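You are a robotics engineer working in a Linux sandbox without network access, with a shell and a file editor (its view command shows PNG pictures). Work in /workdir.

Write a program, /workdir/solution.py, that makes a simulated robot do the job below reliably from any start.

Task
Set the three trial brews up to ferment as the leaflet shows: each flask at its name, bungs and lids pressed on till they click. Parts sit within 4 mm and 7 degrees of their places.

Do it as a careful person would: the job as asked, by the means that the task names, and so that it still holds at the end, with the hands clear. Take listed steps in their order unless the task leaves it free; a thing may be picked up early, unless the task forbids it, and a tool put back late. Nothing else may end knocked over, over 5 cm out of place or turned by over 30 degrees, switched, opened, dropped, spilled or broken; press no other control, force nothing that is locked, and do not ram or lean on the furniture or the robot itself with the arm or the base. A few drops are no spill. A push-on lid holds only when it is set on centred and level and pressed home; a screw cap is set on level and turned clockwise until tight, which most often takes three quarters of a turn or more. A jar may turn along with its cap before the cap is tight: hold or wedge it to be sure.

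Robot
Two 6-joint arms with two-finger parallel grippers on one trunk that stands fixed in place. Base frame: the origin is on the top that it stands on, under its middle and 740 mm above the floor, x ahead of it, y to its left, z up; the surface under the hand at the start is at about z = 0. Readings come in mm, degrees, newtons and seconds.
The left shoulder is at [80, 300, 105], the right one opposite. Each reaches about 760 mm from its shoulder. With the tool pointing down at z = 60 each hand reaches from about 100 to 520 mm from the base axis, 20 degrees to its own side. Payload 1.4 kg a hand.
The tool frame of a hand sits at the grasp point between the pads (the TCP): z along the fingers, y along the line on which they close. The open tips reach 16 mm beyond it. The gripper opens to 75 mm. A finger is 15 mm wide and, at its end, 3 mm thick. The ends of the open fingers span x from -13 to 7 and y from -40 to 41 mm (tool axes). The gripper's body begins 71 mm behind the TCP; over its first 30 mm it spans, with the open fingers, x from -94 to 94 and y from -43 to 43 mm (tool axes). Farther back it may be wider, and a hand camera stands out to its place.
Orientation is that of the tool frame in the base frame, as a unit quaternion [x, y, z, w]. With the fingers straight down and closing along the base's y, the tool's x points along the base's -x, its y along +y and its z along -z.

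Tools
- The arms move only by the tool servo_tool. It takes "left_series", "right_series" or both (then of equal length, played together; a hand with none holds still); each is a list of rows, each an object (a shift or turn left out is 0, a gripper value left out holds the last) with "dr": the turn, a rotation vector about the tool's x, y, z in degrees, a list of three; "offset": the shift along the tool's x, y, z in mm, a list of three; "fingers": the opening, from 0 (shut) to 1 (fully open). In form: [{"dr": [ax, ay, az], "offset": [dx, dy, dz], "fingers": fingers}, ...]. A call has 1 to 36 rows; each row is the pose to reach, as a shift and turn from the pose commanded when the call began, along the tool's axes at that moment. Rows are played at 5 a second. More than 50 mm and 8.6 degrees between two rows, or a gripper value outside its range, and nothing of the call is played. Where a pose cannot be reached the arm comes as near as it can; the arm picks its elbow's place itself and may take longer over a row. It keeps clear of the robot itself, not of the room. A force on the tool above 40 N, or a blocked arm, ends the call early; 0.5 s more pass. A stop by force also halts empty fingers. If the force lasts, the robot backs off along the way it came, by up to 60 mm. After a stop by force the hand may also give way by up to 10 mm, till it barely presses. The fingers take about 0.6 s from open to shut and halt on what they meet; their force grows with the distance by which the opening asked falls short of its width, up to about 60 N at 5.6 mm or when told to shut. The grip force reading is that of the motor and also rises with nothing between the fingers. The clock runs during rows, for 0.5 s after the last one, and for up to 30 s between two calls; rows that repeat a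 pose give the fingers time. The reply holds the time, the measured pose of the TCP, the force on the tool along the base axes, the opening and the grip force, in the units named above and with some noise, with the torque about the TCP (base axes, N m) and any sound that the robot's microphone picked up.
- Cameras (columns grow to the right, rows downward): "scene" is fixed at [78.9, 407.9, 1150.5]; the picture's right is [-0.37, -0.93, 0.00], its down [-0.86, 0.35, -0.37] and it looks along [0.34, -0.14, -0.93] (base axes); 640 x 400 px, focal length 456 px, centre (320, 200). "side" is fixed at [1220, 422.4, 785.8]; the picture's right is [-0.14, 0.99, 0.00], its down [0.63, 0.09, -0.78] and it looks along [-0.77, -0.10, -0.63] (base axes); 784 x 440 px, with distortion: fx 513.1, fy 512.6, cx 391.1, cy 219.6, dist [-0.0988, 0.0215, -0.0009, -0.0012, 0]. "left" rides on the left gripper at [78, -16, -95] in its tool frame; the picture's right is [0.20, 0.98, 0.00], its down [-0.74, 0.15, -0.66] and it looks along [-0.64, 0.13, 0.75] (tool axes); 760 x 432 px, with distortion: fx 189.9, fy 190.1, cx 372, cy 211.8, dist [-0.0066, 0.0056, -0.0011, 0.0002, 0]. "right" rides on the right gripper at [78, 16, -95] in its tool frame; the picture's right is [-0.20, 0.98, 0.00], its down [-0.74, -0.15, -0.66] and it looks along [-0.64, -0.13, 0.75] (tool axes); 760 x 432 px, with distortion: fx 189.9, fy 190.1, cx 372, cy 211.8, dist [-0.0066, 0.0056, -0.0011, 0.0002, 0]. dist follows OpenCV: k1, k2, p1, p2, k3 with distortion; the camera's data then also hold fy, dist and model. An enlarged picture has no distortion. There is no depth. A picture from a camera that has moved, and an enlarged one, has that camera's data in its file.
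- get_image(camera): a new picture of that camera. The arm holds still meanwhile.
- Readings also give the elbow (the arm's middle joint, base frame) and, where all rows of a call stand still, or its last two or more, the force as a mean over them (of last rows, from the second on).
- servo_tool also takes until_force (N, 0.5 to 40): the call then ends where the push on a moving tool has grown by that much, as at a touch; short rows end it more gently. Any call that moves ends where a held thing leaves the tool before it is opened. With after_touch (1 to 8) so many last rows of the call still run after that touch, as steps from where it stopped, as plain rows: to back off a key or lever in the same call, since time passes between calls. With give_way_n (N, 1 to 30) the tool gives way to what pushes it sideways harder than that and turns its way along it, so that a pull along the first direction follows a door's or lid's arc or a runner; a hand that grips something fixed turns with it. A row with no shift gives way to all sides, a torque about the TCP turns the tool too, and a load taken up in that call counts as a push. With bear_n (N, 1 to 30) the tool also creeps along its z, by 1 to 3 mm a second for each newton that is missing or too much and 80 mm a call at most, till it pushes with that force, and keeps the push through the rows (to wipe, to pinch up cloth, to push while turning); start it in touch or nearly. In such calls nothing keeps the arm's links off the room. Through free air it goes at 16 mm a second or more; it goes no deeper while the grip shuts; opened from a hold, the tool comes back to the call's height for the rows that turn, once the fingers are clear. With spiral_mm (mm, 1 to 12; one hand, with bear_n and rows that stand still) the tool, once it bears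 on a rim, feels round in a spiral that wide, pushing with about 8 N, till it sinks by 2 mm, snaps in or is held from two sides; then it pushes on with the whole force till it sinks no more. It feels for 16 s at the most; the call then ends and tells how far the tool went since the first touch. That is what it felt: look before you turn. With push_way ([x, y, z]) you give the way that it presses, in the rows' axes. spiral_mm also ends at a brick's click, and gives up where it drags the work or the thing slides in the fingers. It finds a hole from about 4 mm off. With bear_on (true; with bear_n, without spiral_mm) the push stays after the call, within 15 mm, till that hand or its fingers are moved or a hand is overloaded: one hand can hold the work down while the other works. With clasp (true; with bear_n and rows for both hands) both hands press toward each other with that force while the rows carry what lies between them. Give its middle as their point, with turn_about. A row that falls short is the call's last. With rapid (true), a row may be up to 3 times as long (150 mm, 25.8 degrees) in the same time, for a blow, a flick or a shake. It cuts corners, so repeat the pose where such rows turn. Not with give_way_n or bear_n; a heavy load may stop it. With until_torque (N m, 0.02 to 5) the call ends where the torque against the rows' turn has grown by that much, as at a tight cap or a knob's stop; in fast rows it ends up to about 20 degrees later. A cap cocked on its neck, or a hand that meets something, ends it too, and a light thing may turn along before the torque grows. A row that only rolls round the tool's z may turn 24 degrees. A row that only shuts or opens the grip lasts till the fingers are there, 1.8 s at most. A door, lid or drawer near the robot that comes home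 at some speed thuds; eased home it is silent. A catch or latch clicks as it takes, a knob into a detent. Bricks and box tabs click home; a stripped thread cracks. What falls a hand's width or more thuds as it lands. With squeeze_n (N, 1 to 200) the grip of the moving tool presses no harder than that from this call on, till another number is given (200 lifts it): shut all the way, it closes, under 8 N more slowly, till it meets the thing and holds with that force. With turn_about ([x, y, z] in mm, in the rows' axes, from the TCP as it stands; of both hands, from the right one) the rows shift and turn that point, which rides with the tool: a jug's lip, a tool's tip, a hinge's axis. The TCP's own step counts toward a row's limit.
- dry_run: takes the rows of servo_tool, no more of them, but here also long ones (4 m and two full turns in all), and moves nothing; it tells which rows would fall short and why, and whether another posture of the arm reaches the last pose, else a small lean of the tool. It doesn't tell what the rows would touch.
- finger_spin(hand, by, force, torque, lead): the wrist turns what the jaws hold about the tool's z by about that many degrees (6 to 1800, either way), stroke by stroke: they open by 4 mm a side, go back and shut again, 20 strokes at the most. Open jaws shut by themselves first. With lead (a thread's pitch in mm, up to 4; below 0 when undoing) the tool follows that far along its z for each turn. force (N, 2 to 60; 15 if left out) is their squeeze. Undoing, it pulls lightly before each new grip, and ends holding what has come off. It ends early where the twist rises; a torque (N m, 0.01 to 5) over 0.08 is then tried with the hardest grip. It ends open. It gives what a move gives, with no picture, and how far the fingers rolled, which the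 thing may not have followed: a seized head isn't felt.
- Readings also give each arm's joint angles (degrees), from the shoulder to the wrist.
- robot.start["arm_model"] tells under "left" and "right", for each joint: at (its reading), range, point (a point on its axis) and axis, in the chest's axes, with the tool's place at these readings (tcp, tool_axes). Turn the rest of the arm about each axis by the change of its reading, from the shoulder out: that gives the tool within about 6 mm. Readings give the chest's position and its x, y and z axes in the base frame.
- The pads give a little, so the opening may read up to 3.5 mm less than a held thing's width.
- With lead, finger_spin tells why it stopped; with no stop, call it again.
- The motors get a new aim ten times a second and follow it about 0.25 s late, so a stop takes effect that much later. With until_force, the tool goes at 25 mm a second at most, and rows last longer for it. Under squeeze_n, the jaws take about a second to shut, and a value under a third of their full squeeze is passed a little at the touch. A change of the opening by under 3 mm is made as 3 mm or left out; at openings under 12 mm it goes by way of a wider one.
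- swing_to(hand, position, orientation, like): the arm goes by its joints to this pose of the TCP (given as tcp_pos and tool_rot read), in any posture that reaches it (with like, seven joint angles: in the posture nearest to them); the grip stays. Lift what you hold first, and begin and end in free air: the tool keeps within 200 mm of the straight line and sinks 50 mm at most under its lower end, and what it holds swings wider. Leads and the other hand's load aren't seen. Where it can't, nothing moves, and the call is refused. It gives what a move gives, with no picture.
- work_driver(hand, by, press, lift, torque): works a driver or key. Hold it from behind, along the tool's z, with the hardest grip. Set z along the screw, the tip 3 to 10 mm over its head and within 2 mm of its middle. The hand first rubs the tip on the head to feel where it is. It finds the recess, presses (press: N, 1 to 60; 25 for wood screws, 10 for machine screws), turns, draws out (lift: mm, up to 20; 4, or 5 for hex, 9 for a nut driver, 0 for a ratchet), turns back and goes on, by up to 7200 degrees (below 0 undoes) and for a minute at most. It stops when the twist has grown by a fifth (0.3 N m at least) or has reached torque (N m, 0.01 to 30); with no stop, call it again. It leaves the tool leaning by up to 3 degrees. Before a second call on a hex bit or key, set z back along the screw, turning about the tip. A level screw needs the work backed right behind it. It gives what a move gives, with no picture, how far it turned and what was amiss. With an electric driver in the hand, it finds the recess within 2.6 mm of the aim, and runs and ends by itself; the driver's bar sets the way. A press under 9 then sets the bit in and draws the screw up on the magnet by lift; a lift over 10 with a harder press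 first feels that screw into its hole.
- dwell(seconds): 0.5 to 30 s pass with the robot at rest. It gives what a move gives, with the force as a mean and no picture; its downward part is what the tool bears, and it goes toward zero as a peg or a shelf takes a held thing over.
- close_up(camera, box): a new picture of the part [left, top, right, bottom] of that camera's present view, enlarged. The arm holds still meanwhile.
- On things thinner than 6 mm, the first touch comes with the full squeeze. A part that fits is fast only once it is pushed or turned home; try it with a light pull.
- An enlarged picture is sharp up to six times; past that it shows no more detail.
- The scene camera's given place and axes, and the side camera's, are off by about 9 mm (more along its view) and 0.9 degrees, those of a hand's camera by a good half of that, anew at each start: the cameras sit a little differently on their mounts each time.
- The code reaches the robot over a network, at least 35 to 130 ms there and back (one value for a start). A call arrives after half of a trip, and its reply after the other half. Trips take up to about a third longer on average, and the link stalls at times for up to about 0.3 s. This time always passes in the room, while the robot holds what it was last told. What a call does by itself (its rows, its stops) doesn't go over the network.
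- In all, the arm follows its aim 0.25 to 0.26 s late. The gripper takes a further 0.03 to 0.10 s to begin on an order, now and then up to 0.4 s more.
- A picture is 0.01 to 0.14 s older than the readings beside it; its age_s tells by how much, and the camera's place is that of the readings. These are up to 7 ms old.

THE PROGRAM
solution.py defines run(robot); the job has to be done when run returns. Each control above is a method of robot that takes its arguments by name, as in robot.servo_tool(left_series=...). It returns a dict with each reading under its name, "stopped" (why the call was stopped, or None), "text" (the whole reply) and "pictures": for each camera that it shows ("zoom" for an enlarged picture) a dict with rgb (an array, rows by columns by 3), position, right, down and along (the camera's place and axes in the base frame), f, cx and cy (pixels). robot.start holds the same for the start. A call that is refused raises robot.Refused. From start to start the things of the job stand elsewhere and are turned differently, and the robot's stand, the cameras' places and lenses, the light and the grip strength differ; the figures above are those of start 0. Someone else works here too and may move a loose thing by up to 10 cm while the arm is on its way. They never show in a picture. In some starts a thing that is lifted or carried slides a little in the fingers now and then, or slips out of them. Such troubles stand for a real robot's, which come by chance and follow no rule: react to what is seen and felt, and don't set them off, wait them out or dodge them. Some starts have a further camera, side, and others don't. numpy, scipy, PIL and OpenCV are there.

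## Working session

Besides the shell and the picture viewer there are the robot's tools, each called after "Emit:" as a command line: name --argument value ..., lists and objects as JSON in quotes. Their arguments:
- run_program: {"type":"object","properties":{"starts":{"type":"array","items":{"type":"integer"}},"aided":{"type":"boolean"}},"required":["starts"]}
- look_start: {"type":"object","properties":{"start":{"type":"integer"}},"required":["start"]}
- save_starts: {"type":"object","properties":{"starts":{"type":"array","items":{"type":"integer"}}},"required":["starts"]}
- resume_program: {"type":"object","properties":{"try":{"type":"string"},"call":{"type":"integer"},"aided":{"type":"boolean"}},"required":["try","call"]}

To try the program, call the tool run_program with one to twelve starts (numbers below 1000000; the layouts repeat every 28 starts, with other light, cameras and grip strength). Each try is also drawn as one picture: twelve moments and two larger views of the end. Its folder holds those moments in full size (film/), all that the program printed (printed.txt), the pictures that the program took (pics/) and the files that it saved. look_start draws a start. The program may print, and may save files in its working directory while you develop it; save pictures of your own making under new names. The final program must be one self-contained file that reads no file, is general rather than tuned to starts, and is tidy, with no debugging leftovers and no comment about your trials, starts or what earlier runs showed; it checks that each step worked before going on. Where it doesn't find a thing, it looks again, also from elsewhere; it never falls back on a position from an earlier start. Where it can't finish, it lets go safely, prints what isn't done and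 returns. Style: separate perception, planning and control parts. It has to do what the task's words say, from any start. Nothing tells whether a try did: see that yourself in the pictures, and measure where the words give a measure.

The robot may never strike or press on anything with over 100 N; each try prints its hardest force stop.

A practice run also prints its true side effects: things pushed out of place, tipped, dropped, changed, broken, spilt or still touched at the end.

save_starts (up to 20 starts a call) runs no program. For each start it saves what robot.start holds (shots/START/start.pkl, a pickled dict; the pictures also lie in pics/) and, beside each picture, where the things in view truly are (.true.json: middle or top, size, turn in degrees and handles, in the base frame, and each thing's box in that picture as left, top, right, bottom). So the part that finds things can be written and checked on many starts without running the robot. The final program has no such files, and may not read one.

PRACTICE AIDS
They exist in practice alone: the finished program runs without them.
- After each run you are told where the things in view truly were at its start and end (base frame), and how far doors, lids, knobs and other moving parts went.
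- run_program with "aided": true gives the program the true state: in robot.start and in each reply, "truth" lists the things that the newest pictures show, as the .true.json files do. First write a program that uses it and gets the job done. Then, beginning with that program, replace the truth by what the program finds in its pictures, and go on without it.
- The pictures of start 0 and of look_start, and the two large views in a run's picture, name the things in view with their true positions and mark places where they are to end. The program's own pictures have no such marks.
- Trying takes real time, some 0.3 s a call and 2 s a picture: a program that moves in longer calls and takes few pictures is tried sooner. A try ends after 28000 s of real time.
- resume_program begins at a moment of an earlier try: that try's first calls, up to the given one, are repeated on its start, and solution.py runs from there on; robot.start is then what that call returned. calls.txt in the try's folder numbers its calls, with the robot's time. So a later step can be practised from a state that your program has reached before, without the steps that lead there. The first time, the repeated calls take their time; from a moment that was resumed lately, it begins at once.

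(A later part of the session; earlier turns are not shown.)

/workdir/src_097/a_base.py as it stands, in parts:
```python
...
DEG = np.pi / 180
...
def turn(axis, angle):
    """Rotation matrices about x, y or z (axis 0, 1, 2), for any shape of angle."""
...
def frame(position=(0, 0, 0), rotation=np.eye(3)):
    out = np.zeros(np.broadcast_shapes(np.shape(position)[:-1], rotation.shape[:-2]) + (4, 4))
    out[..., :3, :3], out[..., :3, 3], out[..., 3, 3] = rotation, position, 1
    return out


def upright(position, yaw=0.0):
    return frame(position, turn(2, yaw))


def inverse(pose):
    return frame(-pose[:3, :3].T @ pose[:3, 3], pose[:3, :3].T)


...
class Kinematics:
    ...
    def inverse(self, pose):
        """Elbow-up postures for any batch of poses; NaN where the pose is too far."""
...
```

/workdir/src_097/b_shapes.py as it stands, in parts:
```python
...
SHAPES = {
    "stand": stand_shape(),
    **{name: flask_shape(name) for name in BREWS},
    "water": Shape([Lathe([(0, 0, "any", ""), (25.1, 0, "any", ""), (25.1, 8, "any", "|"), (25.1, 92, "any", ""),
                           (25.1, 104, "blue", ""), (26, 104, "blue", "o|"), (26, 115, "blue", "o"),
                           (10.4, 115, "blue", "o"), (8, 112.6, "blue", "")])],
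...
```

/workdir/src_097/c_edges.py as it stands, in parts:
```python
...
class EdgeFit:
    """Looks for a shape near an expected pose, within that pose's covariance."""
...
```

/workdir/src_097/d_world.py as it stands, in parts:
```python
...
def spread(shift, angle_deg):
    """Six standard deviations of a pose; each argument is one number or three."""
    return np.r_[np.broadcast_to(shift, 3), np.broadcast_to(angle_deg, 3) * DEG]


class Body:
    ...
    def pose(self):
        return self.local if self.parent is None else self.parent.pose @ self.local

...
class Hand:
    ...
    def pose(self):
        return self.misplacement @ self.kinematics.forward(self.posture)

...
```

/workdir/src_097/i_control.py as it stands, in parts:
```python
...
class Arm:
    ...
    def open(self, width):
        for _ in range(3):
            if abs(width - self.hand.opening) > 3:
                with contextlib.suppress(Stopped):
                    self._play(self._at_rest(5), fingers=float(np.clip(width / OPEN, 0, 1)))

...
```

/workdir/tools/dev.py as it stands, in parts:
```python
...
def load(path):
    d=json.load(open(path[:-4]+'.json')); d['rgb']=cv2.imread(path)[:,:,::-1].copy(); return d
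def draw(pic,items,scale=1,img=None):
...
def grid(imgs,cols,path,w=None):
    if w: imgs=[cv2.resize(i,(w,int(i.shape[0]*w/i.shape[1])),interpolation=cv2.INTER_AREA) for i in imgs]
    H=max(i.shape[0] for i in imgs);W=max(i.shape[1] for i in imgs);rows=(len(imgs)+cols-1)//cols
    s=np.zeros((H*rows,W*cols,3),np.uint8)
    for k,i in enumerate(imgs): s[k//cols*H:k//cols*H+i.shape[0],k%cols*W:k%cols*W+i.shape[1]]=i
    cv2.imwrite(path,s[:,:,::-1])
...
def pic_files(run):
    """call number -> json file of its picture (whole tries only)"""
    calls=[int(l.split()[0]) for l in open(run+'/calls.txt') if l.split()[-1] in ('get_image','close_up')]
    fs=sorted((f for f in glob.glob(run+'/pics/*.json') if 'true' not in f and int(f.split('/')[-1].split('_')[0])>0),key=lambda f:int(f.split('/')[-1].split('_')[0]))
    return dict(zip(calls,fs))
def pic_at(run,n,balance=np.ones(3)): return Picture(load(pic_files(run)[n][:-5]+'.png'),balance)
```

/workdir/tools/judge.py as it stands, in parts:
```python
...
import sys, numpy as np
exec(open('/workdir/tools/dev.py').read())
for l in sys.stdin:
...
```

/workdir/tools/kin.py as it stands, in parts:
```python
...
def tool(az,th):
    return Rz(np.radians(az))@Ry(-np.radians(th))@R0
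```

View /workdir/runs/097_start281/film.png

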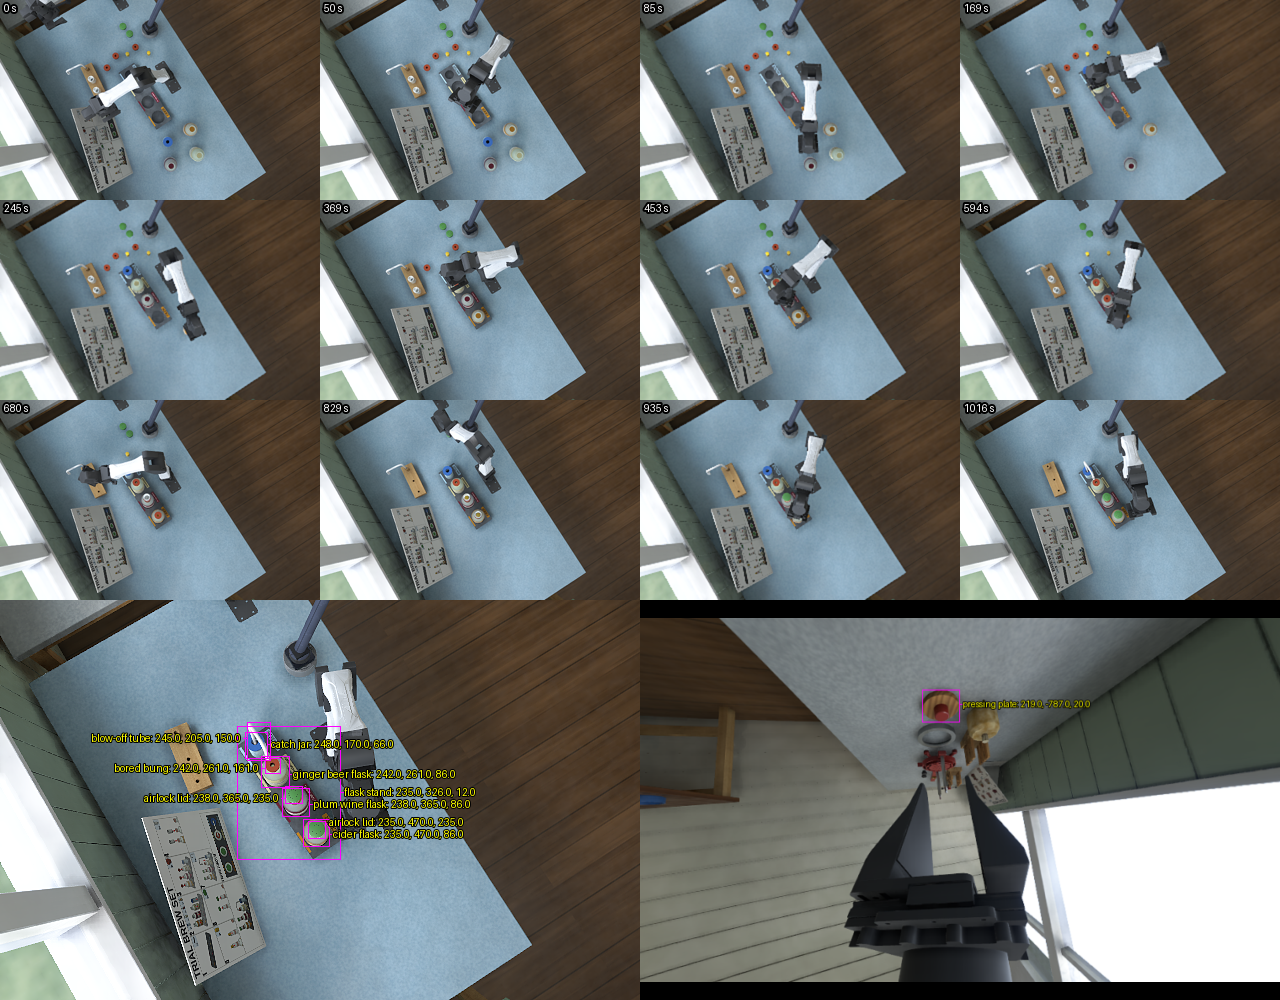

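```bash
cd /workdir && cat > /tmp/t1.py <<'E'
exec(open('/workdir/tools/dev.py').read())
run='/workdir/runs/097_start281'
pf=pic_files(run)
ims=[]
for n in (767,773,779,781,784,785,787,788,789,790,792,793):
    im=load(pf[n][:-5]+'.png')['rgb'].copy(); cv2.putText(im,str(n),(10,40),0,1.3,(255,255,0),3); ims.append(im)
grid(ims,3,'/tmp/t1.png',600)
E
python3 /tmp/t1.py; cat src/g_plan.py src/h_grips.py | grep -n "class TubeSeat" ; grep -n -A62 "class TubeSeat" src/*.py | cut -d- -f3-; grep -n -B2 -A40 "def leaving" src/*.py | cut -d- -f3-
```

```text
339:class TubeSeat(Seat):
src/h_grips.py:105:class TubeSeat(Seat):
    """The tube's long leg goes into the jar's lid, and then its short leg into a bung."""

    COLLAR = np.array([TUBE_SPAN, 0, 116])

    def __init__(self, bung, jar):
        super().__init__(bung, (0, 0, bung.shape.height), mouth=64, play=0.5, leeway=0.9)
        self.jar, self.bases = jar, [bung, jar]
        self.tips, self.mouths = np.array([(TUBE_SPAN, 0, 96), (0, 0, 0)]), np.array([20, 64])

    @property
    def pose(self):
        mouth = super().pose[:3, 3]
        x, y, _ = mouth - apply(self.jar.pose, self.jar.shape.height * UP)
        return upright(mouth, np.arctan2(y, x)) @ frame(-self.COLLAR)

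    def course(self, height):
        hole = apply(inverse(self.pose) @ self.jar.pose, self.jar.shape.height * UP)
        return np.array([np.interp(height, (28, 50), (0, 0.7 * hole[0])), 0, height])


def well_seat(stand, name):
    """The tube hangs straightest with its two vessels as far apart as their wells allow."""
    return Seat(stand, WELLS[name], mouth=STAND_TOP - WELLS[name][2], play=2.0, leeway=0.4,
                shove={"water": 3.0, "ginger": -4.0}.get(name, 0))


def bung_seat(flask):
    return Seat(flask, (0, 0, 139), mouth=16, rest=12, press=28, play=0.5, leeway=0.1)


def cup_seat(bung):
    return Seat(bung, (0, 0, 6), mouth=22, play=0.4, leeway=0.5)


def float_seat(cup):
    return Seat(cup, FLOAT_SEAT, mouth=49, rest=41, leeway=0.6)


def lid_seat(cup):
    return Seat(cup, (0, 0, 76), mouth=8, rest=1, press=21, sure=1.1, play=0.5, leeway=0.2)


def bench_seat(position):
    return Seat(None, position, play=10, leeway=3)


def holder_seat(holder):
    """From up here a thing can be taken with the hand leaning farther, which makes the arm reach farther."""
    return Seat(holder, (-40, 0, 32), play=10, leeway=2)


def present_seat(thing):
    """Where a thing stands now: on the bench, or as deep in something as its kind goes."""
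    if thing.parent is None:
        return bench_seat(thing.local[:3, 3])
    return Seat(thing.parent, thing.local[:3, 3], yaw_of(thing.local), mouth=65 if thing.kind == "tube" else 22,
                leeway=0.4)


class Grip:
    """A pose of the tool in a thing's axes, its heading in the base's, and the shift from there to free air."""

        return table

src/h_grips.py:271:    def leaving(self, hand, thing, seat):
        hold = HOLDS[thing.kind]
        tools = hold.tools_like(inverse(thing.local)) if thing.parent is hand else hold.tools()
        table = GripTable(self.world, hand, thing, tools, shifted(seat.pose, seat.drop * UP), seat.hover - seat.drop,
                          seat.bases[:1], seat.press)
        if seat.mouth and thing.kind != "tube" and not thing.held:
            table.score[table.pitch < 12 * DEG] = -1          # the thing would hide its opening from the camera
        return table

    def direct(self, things, seat):
        """The best transfer of any of these like things to a seat; None if there is none."""
        transfers = []
        for hand in self.world.hands.values():
            leaving = self.leaving(hand, things[0], seat)
            if leaving.score.max() >= 0:
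                transfers += [Transfer(hand, thing, seat, self.taking(hand, thing), leaving) for thing in things]
            if any(transfer.score > self.GOOD for transfer in transfers):
                break
        return max((t for t in transfers if t.score >= 0), key=lambda transfer: transfer.score, default=None)

    def bench_seats(self, thing, hands):
        """Free places on the bench for a thing, those first that suit these hands best."""
        if thing.kind in ("cup", "tube"):
            return []
        spots = np.array(list(itertools.product(range(100, 750, 45), range(-450, 750, 45), [2.0])))
        hulls = MAST + [hull for hand in self.world.hands.values() for hull in keep_out(hand.kinematics)]
        hulls += [hull for other in self.world.things if not other.held for hull in other.hulls()]
        gaps = np.min([hull.distance(spots) for hull in hulls], axis=0) - np.abs(thing.shape.corners[:, :2]).max()
        strain = np.max([np.abs(np.linalg.norm(spots - hand.kinematics.base, axis=1) - self.REACH)
                         for hand in hands], axis=0) + 2 * np.maximum(70 - gaps, 0)
        free = self.world.fence.on_bench(spots) & (gaps > 25)
        return [bench_seat((*spots[k, :2], 0)) for k in np.argsort(strain) if free[k]]

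    def ferry(self, thing, seat):
        """The best transfer to a resting place from which the thing can go on to its seat."""
        hands, best, best_score = self.world.hands.values(), None, 0.0
        takings = {hand: self.taking(hand, thing) for hand in hands}
        leavings = {hand: self.leaving(hand, thing, seat) for hand in hands}
        for giver, taker in itertools.product(hands, hands):
            if takings[giver].score.max() < 0 or leavings[taker].score.max() < 0:
                continue
```

View /tmp/t1.png

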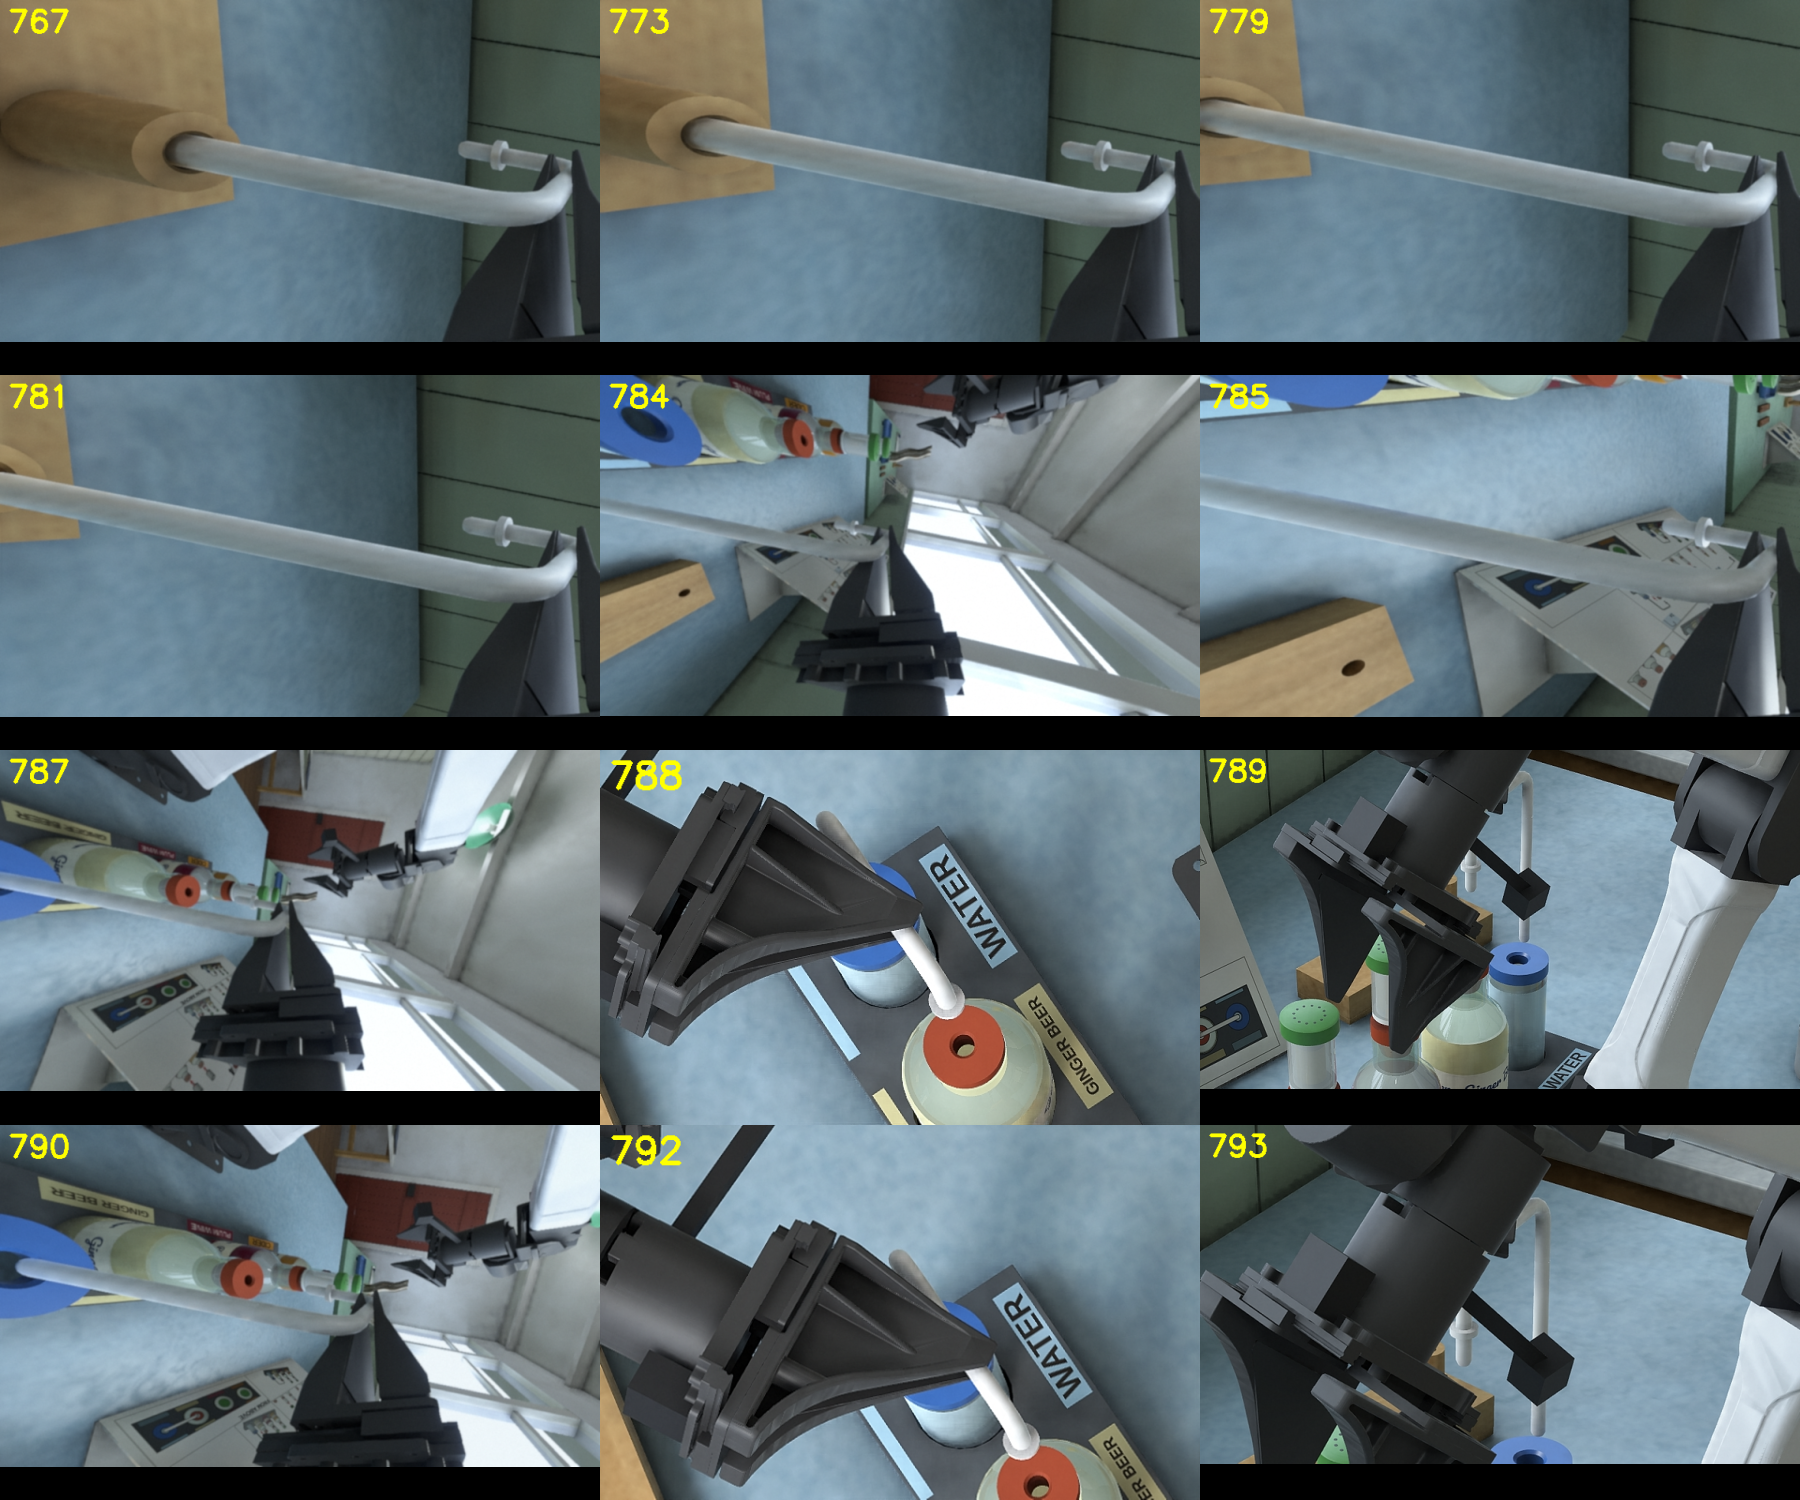

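```bash
cd /workdir && cat > /tmp/t2.py <<'E'
exec(open('/workdir/tools/dev.py').read())
run='/workdir/runs/097_start281'
rng=np.random.default_rng(0)
y=(175+180)*DEG; p=np.array([484,16,5.])-46.3*np.array([np.cos(y),np.sin(y),0])
P=pic_at(run,767); no=lambda P:np.zeros(len(P),bool)
best=None
for k in range(6):
    f=EdgeFit(P,SHAPES['tube'],inverse(P.pose)@upright(p,y),np.diag(spread(10,4)**2),no,rng).best()
    if best is None or f.quality>best.quality: best=f
print(best.quality); rel=best.pose
ims=[]
for n in (767,773,779,781,785,787,790,791):
    P=pic_at(run,n)
    f=EdgeFit(P,SHAPES['tube'],rel,np.diag(spread(2 if n<786 else .7,1.5 if n<786 else .6)**2),no,rng).best()
    far=EdgeFit(P,SHAPES['tube'],rel,np.diag(spread(2.5,3)**2),no,rng).best()
    print(n,P.size,P.focal,'near %.2f %d far %.2f'%(f.quality,f.count,far.quality),(inverse(rel)@f.pose)[:3,3],(inverse(rel)@far.pose)[:3,3],np.degrees(Rotation.from_matrix((inverse(rel)@far.pose)[:3,:3]).as_rotvec()))
    items=[(SHAPES['tube'],f.pose,(0,255,0))]
    if n<786: rel=f.pose
    if n==791:
        # pad pose in the camera's axes
        cam=np.eye(4); r=np.array([[-.20,.98,0],[-.74,-.15,-.66],[-.64,-.13,.75]]).T
        cam=frame((78,16,-95),Rotation.from_matrix(r).as_matrix()); was=cam@rel; tool=P.pose@inverse(cam); res=[]
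        for depth in (0,8,16,24):
            for angle in (-14,0,14):
                g=frame(-depth * tool[2, :3] * (1, 0, 1), turn(1, angle * DEG)) @ was
                s=EdgeFit(P,SHAPES['tube'],inverse(cam)@g,np.diag(spread(3,5)**2),no,rng).best()
                d=inverse(rel)@s.pose; print('  ',depth,angle,'%.2f'%s.quality,s.count,d[:3,3],np.degrees(Rotation.from_matrix(d[:3,:3]).as_rotvec())); res.append(s)
        items.append((SHAPES['tube'],max(res,key=lambda s:s.quality).pose,(255,0,0)))
    if n>=785: ims.append(draw(P,items,1))
grid(ims,2,'/tmp/t2.png')
E
python3 /tmp/t2.py; grep -n -i "slid" runs/09[0-9]*/log.txt runs/08[4-7]*/log.txt | head -40; grep -n "slid" tools/debug.py
```

```text
0.6605692173837773
767 [760 434] [393.2 393.2] near 0.66 145 far 0.66 [-0.97  0.16  0.63] [-1.11  0.2   0.7 ] [0.18 0.48 0.04]
773 [760 434] [395.4 395.4] near 0.73 145 far 0.73 [ 0.29  0.61 -0.07] [ 0.31  0.59 -0.08] [ 0.2  -0.09 -0.03]
779 [760 434] [396.4 396.4] near 0.78 145 far 0.79 [ 0.33  0.31 -0.19] [ 0.45  0.27 -0.23] [ 0.1  -0.13  0.  ]
781 [760 434] [396.4 396.4] near 0.79 145 far 0.79 [0.03 0.04 0.01] [0.03 0.04 0.01] [ 0.02  0.01 -0.01]
785 [760 434] [396.4 396.4] near 0.61 145 far 0.62 [ 0.64 -0.38 -0.23] [ 0.6  -0.35 -0.25] [-0.03  0.03  0.09]
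787 [760 432] [189.9 190.1] near 0.56 145 far 0.56 [ 0.52 -0.29  0.36] [ 0.96 -0.51  0.3 ] [-0.03  0.11  0.03]
790 [760 434] [234.9 234.9] near 0.57 145 far 0.57 [ 0.46 -0.18  0.15] [ 0.23 -0.13  0.23] [0.06 0.25 0.04]
791 [760 434] [269.9 269.9] near 0.52 145 far 0.52 [ 0.41 -0.22  0.16] [ 0.79 -0.33  0.07] [0.1  0.31 0.08]
   0 -14 0.30 142 [11.88  6.43 -3.66] [-0.36 -0.95 -5.28]
   0 0 0.52 145 [ 0.83 -0.52  0.14] [0.04 0.41 0.11]
   0 14 0.27 164 [-7.44 -5.57  4.39] [1.71 2.63 7.09]
   8 -14 0.27 142 [ 7.91  8.11 -2.7 ] [ 0.19  0.36 -5.31]
   8 0 0.52 145 [ 0.85 -0.41  0.11] [0.06 0.32 0.06]
   8 14 0.37 157 [-6.1   2.26  1.93] [2.21 4.95 8.56]
   16 -14 0.28 143 [12.5  13.73 -7.27] [ -1.67  -5.57 -12.  ]
   16 0 0.53 145 [ 0.64 -0.26  0.01] [0.2  0.6  0.13]
   16 14 0.40 143 [-4.33  2.18  1.38] [2.12 5.23 1.24]
   24 -14 0.32 144 [ 7.85 16.92 -4.96] [ -0.41  -4.31 -11.78]
   24 0 0.52 145 [ 0.59 -0.24  0.11] [0.13 0.4  0.02]
   24 14 0.44 143 [-3.71  1.92  0.2 ] [1.36 3.36 0.55]
runs/090_start252/log.txt:133:   slid False 24 42 26 24 42 30 23 23 22 22 26 21
runs/090_start252/log.txt:182:   slid False 20 44 23 21 47 25 25 25 26 25 26 21
runs/090_start252/log.txt:691:   slid True 69 84 84 69 78 76 37 30 59 26 29 -
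runs/090_start252/log.txt:694:   slid True 70 - 51 75 - 46 - - 18 - - -
runs/090_start252/log.txt:833:  slid False 50 50 38 28 50 37 20 18 18 20 16 20
runs/090_start252/log.txt:836:  slid True 52 53 59 33 53 59 29 15 13 16 18 15
runs/090_start254/log.txt:116:  slid False 26 43 25 27 43 34 25 31 31 12 24 31
runs/090_start254/log.txt:130:  slid False 32 41 25 24 40 25 25 30 25 16 26 28
runs/090_start254/log.txt:134:  slid False 28 47 29 25 44 29 27 24 23 17 25 27
runs/090_start254/log.txt:139:   slid False 27 44 22 28 36 24 32 33 23 16 29 33
runs/090_start254/log.txt:142:   slid False 24 42 29 24 37 32 22 38 32 16 20 28
runs/090_start254/log.txt:145:   slid False 27 44 28 24 41 32 29 35 30 15 27 35
runs/090_start254/log.txt:149:   slid False 22 46 23 25 41 31 26 33 29 14 25 29
runs/090_start255/log.txt:131:   slid False 33 52 27 24 51 28 15 27 29 19 29 23
runs/090_start255/log.txt:850:  slid False 60 75 35 53 75 34 33 58 36 33 52 37
runs/090_start256/log.txt:170:  slid False 26 48 19 26 44 25 28 26 21 16 23 26
runs/090_start256/log.txt:174:  slid False 25 43 22 26 45 25 25 26 22 15 26 25
runs/090_start256/log.txt:184:   slid False 22 48 20 25 40 23 28 26 22 11 26 25
runs/090_start256/log.txt:187:   slid False 21 45 19 25 38 24 18 26 20 17 23 24
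runs/090_start257/log.txt:127:  slid False 29 44 27 26 38 31 23 26 27 24 23 24
runs/090_start257/log.txt:130:  slid False 28 45 29 29 47 32 23 26 24 24 26 21
runs/090_start257/log.txt:133:  slid False 28 44 25 28 43 30 24 28 29 21 24 23
runs/090_start257/log.txt:137:   slid False 26 42 26 34 44 29 25 26 26 22 26 22
runs/090_start257/log.txt:140:   slid False 26 44 25 33 43 28 24 29 23 21 26 25
runs/090_start257/log.txt:144:   slid False 28 45 27 33 45 33 24 26 28 21 27 25
runs/090_start257/log.txt:164:  slid False 25 43 26 23 44 29 27 25 27 18 27 24
runs/090_start257/log.txt:167:  slid False 31 46 26 30 45 30 30 28 29 15 28 23
runs/090_start257/log.txt:173:  slid False 28 47 33 29 47 37 30 26 24 15 26 24
runs/090_start257/log.txt:178:  slid False 30 45 27 28 45 29 23 37 23 20 28 22
runs/090_start258/log.txt:190:  slid False 25 47 18 27 45 29 25 29 28 16 28 22
runs/090_start258/log.txt:202:   slid False 23 45 17 27 42 28 27 26 29 15 25 26
runs/090_start259/log.txt:713:  slid True 59 58 56 33 58 42 29 22 27 21 21 17
runs/090_start260/log.txt:111:  slid False 27 46 33 29 47 30 27 30 31 15 25 25
runs/090_start260/log.txt:181:   slid False 26 46 26 33 47 30 22 26 28 23 25 18
runs/090_start260/log.txt:184:   slid False 26 50 29 33 49 32 26 27 27 23 25 21
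runs/090_start260/log.txt:857:  slid False 70 61 64 51 62 62 28 18 19 14 14 18
runs/090_start260/log.txt:889:   slid True 86 76 58 85 78 51 44 30 37 - - -
runs/090_start261/log.txt:188:  slid False 32 44 23 28 46 31 29 32 36 17 26 27
runs/090_start261/log.txt:675:   slid True 71 75 62 57 74 - 29 44 - - - -
runs/090_start261/log.txt:713:   slid False 65 78 80 63 64 84 35 50 70 - 27 -
84:trace(Eyes, '_find_slid', lambda s, r, *a: (log('slid', r, *_Q[-12:]), _Q.__delitem__(slice(-12, None))))
```

View /tmp/t2.png

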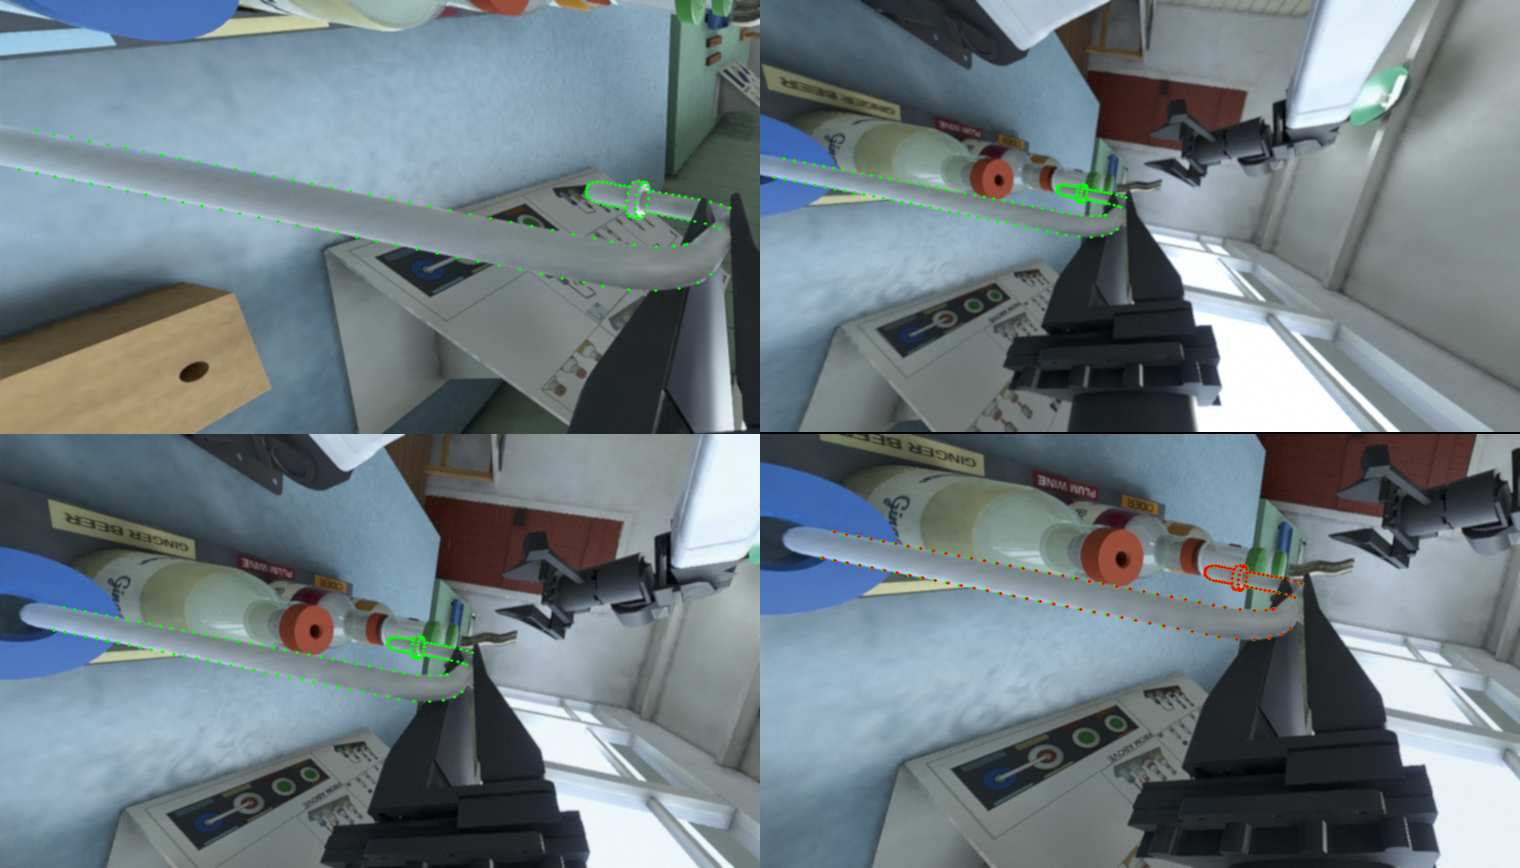

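```bash
cd /workdir; sed -n 40,125p tools/debug.py | cut -c1-260; grep -n -B1 -A12 "def slack\|def loosen\|def reset\|def shake" src/d_world.py; grep -n "tube" runs/090_start252/log.txt | tail -42 | cut -c1-200
```

```text
            if not hasattr(e, 'logged'): e.logged = 1; log('FAIL', name, e); _NOTES.append(f'{SPY.n} {name}: {str(e)[:70]}')
            raise
        finally:
            if after is None: _DEPTH[0] -= 1
        if after: after(self, r, *a, **k)
        return r
    setattr(cls, name, g)
def _miss(name):
    def f(self, r, goal, *a, **k):
        h = self.hand; log(f'[{SPY.n}]', name, 'miss', h.pose[:3, 3] - goal[:3, 3], 'z', round(h.pose[2, 3], 1))
    return f
trace(Arm, 'glide', _miss('glide')); trace(Arm, 'come_in', _miss('come_in'))
for _n in ('bear', 'press'): trace(Arm, _n, lambda s, r, push, *a, _n=_n, **k: log(f'[{SPY.n}]', _n, round(float(push), 1), s.hand.pose[:3, 3], 'F', SPY.last[s.side + '_force']))
trace(Arm, 'shut', lambda s, r, *a: log(f'[{SPY.n}] shut', s.hand.opening, SPY.last[s.side + '_finger_force']))
_Q = []; _MOVES = []; QUIET = False
_play = Arm._play
def play(self, commands, *a, **k):
    before = self.hand.read.copy(); held = self.world.carried(self.hand); prev = self.hand.command.copy()
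    try: r = _play(self, commands, *a, **k)
    except Stopped:
        K = self.kinematics; gap = lambda c, q: np.linalg.norm((K.forward(c) - K.forward(q))[:3, 3]).round()
        log('lead from', gap(prev, before), 'to', gap(commands[-1], self.hand.read), np.degrees(commands[-1] - self.hand.read), 'planned', np.degrees(K.lag_for(self.hand.read, self.push)), 'F', SPY.last[self.side + '_force']); raise
    _MOVES.append(dict(n=SPY.n, side=self.side, before=before, read=self.hand.read.copy(), cmds=np.vstack([prev, commands]), push=self.push.copy(), held=held and held.kind, bias=self.bias.copy(), by=traceback.extract_stack()[-2].name))
    return r
Arm._play = play
_sight = Eyes.sight
def sight(self, *a, **k):
    s = _sight(self, *a, **k); _Q.append('-' if s is None else f'{s.quality * 100:.0f}'); return s
Eyes.sight = sight
_LINE = []; _SEAT = [None]
def _tracked(self, ok, camera, picture, body): _LINE.append(f"{body.kind}{'' if ok else ' NO'} {'/'.join(_Q[-2:])}")
trace(Eyes, 'track', _tracked)
_HEAD = [0]
def _hf(seat, b):
    if b.held: _HEAD[0] = tool_angles(b.parent.pose)[0]
    return turn(2, -_HEAD[0]) @ seat.pose[:3, :3]
def _looked(self, r, camera, bodies, slack=None):
    if _LINE:
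        b, seat = bodies[-1], _SEAT[0]
        where = (('off', *(seat.offsets(b) @ _hf(seat, b).T), 'tilt', np.degrees(_hf(seat, b) @ (inverse(seat.pose) @ b.pose)[:3, 2])[:2]) if seat is not None and b not in seat.bases else ('at', b.local[:3, 3], 'tilt', round(np.degrees(tilt_of(b.pose)), 1)))
        log(f'[{SPY.n}]', camera.kind, ', '.join(_LINE), *where, *(['w', b.parent.opening] if b.held else []))
    _LINE.clear()
trace(Eyes, 'look', _looked)
trace(Eyes, 'look_round', lambda s, r, camera, picture: log(f'[{SPY.n}] round', camera.kind, ''.join(b.kind[:2] + ' ' for b in r)))
trace(Eyes, '_find_slid', lambda s, r, *a: (log('slid', r, *_Q[-12:]), _Q.__delitem__(slice(-12, None))))
trace(Eyes, 'find_fingers', lambda s, r, camera: log('fingers', camera.kind, r))
trace(Eyes, 'sees_float', lambda s, r, *a: log('float seen', r))
trace(Finder, '_fit', lambda s, r, camera, picture, kind, pose, *a: log(f'[{SPY.n}] fit', kind, pose[:2, 3].round(), None if r is None else (round(float(r.quality), 2), r.count)))
trace(Finder, 'search', lambda s, r, *a: log('missing', s.missing()))
trace(Finder, 'strayed', lambda s, r, camera, picture: r and log('strayed', camera.kind, [(b.kind, b.pose[:2, 3].round()) for b in r]))
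trace(Finder, 'find_again', lambda s, r, thing, camera: log('again', camera.kind, thing.kind, r, thing.pose[:2, 3]))
def _true(thing): return [(t['name'][-5:], [int(v) for v in t['centre']], int(t['yaw']), t['tilt']) for t in SPY.truth or [] if np.linalg.norm(np.array(t['centre'][:2]) - thing.pose[:2, 3]) < 45]
_put = Handler.put
def put(self, seat):
    _SEAT[0] = seat; thing = self.load
    try: return _put(self, seat)
    finally:
        _SEAT[0] = None
        if SPY.truth: log('true', _true(thing))
Handler.put = put
trace(Planner, 'leaving', lambda s, r, hand, thing, seat: thing.held and log('leaving', round(r.score.max(), 2), _name(r.best(thing))))
trace(Job, 'choose', lambda s, r, *a: log('chose', r[0], round(r[1].score, 2), r[1].thing.pose[:2, 3]))
for _n in ('park', 'take', 'put', '_lower', '_fasten', '_wring', '_let_go', 'confirm'): trace(Handler, _n)
for _n in ('survey', 'place', 'recover', 'find'): trace(Job, _n)
class _P(pickle.Pickler):
    def persistent_id(s, o):
        if o is SPY: return 'robot'
        for k, v in SHAPES.items():
            if o is v: return 'shape:' + k
        if isinstance(o, type) and globals().get(o.__name__) is o: return 'class:' + o.__name__
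        if isinstance(o, np.ndarray) and o.ndim == 3 and o.shape[0] > 100: return 'none'
class _U(pickle.Unpickler):
    def persistent_load(s, p): return SPY if p == 'robot' else None if p == 'none' else SHAPES[p[6:]] if p[:6] == 'shape:' else globals()[p[6:]]
_JOB = []
def _save(self, r, *a):
    with open(f'ck_{SPY.n}.pkl', 'wb') as f: _P(f).dump(self)
    log(f'== checkpoint {SPY.n} placed {len(self.placed)} real {time.time() - _T0:.0f} wait {SPY.wait:.0f}'); _JOB[:] = [self]
    if STOP is not None and len(self.placed) >= STOP: Job.leave = lambda s: None; raise SystemExit
_KIND = {'flask stand':'stand','cider flask':'cider','plum wine flask':'plum','ginger beer flask':'ginger','catch jar':'water','airlock cup':'cup','airlock float':'float','bored bung':'bung','airlock lid':'lid','airlock holder':'holder','blow-off tube':'tube',
def _surveyed(self, r):
    T = SPY.get_image(camera='scene').get('truth') or []; out = []
    for t in T + [t for t in SPY.start.get('truth') or [] if t['name'] not in [u['name'] for u in T]]:
        k = _KIND[t['name']]; B = self.world.all(k)
        if not B: continue
        e = [apply(b.pose, b.shape.middle)[:2] - t['centre'][:2] for b in B]; i = np.argmin(np.linalg.norm(e, axis=1))
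        out.append((k, e[i], (np.degrees(yaw_of(B[i].pose)) - t['yaw'] + 90) % 180 - 90))
31-    @property
32:    def slack(self):
33-        """How far it may shift between two looks: it slides in a grip, on the bench, or wobbles in a seat."""
34-        if self.held:
35-            return spread(3, 5)
36-        return spread((3, 3, 0.1), (0.1, 0.1, 1)) if self.parent is None else spread((1.5, 1.5, 0.5), 1.5)
37-
38-    @property
39-    def looks(self):
40-        """The shapes that it may have now: light from wood tints a lid, and a rubber bung gives in a grip."""
41-        if self.kind == "lid":
42-            return [self.shape, TINTED_LID]
43-        share = (self.parent.opening + 1.2) / self.shape.size if self.kind == "bung" and self.held else 1
44-        return [self.shape] + [Squashed(self.shape, self.local[1, :3], max(share, 0.8))] * bool(share < 0.97)
--
154-
155:    def loosen(self, member, sigmas):
156-        self.covariance[member.block, member.block] += np.diag(np.square(sigmas))
157-
158:    def shake(self, hand):
159-        """The joints may have settled otherwise in their play."""
160-        self.loosen(hand, np.r_[np.zeros(18), np.full(6, 0.15 * DEG)])
161-
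162:    def reset(self, body, local, parent, sigmas):
163-        """Forgets where a body was."""
164-        body.local, body.parent = local, parent
165-        self.covariance[body.block, :] = self.covariance[:, body.block] = 0
166-        self.loosen(body, sigmas)
167-
168-    def relation(self, body, reference):
169-        """The body's pose in the axes of reference, and how the filter's errors move it."""
170-        size = len(self.covariance)
171-        if reference is None:
172-            return body.pose, body.jacobian(size)
173-        pose = inverse(reference.pose) @ body.pose
174-        return pose, body.jacobian(size) - adjoint(inverse(pose)) @ reference.jacobian(size)
24: [34] fit tube [ 327. -241.] (0.59, 57)
25: [34] fit tube [ 327. -241.] (0.81, 133)
26: [34] fit tube [ 327. -241.] (0.81, 133)
27: [34] fit tube [ 327. -241.] (0.2, 129)
28: [34] fit tube [ 327. -241.] (0.34, 123)
29: [34] fit tube [ 327. -241.] (0.42, 120)
30: [34] fit tube [ 327. -241.] (0.42, 123)
31: [34] fit tube [ 327. -241.] (0.33, 123)
32: [34] fit tube [ 327. -241.] (0.28, 127)
33: [34] fit tube [ 327. -241.] (0.37, 88)
34: [34] fit tube [ 327. -241.] (0.64, 52)
862:[815 t969] place tube:gi
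863: chose ('tube', 'ginger') 0.81 [ 326.6 -243.4]
865: [815 t969] take L tube h-5/p25 on bung
869:  [822] left tube 67/69 at [69.8 -1.3  5.8] tilt 1.5
872:  [825] left tube 75/77 at [69.8 -1.3  5.8] tilt 1.5
874:  [827] left tube 76/77 at [69.9 -1.3  5.8] tilt 1.5
876:  [829] left tube 71/72 at [ 74.3 139.3  57.8] tilt 1.5 w 7.9
879:  [832] left tube 78/79 at [ 74.2 139.3  58.1] tilt 0.1 w 7.9
882:  [835] left tube 80/80 at [ 74.1 139.4  58.3] tilt 0.2 w 7.9
885:  [838] left tube 81/81 at [ 74.  139.4  58.4] tilt 0.3 w 7.9
888:  [841] left tube 82/82 at [ 74.  139.4  58.5] tilt 0.3 w 7.9
891:  [844] left tube 83/83 at [ 73.9 139.4  58.6] tilt 0.4 w 7.9
896:  [848] left tube 73/73 off [ -1.9 -76.2  86.3] [ -0.7 -69.1  84.6] tilt [-1.1 -0.5] w 7.9
898:  [851] scene bung 85/85, water 86/86, tube 66/66 off [-5.2  0.9 84.1] [-3.7  2.6 82.7] tilt [-0.9 -0.5] w 7.9
899:  [852] side bung 82/82, water 60/60, tube 65/68 off [-5.5  1.  85.1] [-4.9  2.4 84.6] tilt [-0.3 -0.5] w 7.9
900:  [853] left bung 80/80, water 85/85, tube 73/75 off [-4.8  0.7 85.5] [-3.9  1.8 84.6] tilt [-0.6 -0.3] w 7.9
902:  [855] left bung 81/81, water 83/83, tube 71/73 off [-2.5  1.3 75.3] [-2.8  2.1 75.6] tilt [ 0.2 -0.5] w 7.9
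904:  [857] left bung 78/78, water 83/82, tube 68/69 off [-1.   1.6 70.9] [-0.9  1.8 70.8] tilt [-0.1 -0.4] w 7.9
906:  [859] left bung 80/80, water 83/83, tube 73/75 off [-0.5 -0.5 71.7] [-0.5 -1.2 71.6] tilt [-0.  0.] w 7.9
908:  [861] left bung 79/79, water 82/82, tube 74/75 off [-2.2  0.2 69.6] [-2.4  0.8 69.7] tilt [ 0.1 -0. ] w 7.9
911:   [863] left bung 80/80, water 87/87, tube 72/74 off [-2.4  0.1 57.7] [-2.6 -0.  57.9] tilt [0.1 0.1] w 7.9
913:   [865] left bung 80/80, water 88/88, tube 74/75 off [-2.7 -0.8 46.4] [-3.  -0.3 46.6] tilt [ 0.1 -0. ] w 7.9
915:   [867] left bung 82/82, water 89/89, tube 71/72 off [-0.  -0.6 37.2] [-0.2 -1.  37.3] tilt [0.1 0.3] w 7.9
917:   [869] left bung 81/81, water 88/88, tube 69/69 off [ 0.  -0.5 27.6] [-0.3  0.3 27.9] tilt [ 0.2 -0.1] w 7.9
919:   [871] left bung 81/81, water 87/87, tube 66/68 off [ 1.  -0.3 26.1] [ 0.4 -0.9 26.7] tilt [0.4 0.3] w 7.9
921:   [873] left bung 84/84, water 86/86, tube 67/68 off [ 2.9  0.1 16.6] [ 3.2 -0.3 16.3] tilt [-0.2  0. ] w 7.9
923:   [875] left bung 82/83, water 84/84, tube 72/73 off [ 1.8 -1.1  9.1] [ 2.5 -1.1  8.4] tilt [-0.4 -0. ] w 7.9
925:   [877] left bung 82/82, water 82/82, tube 74/76 off [ 2.6 -0.4  0.4] [ 3.4 -0.9 -0.3] tilt [-0.5  0.1] w 7.9
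928:   [879] left bung 82/82, water 83/83, tube 76/77 off [ 2.5  0.3 -1.5] [ 3.1  0.7 -2. ] tilt [-0.4 -0.3] w 7.9
931: [881 t1043] confirm L tube on bung
933:  [883] left bung 80/82, water 74/74, tube 67/66 at [ 17.9  81.4 -91.9] tilt 2.1
```

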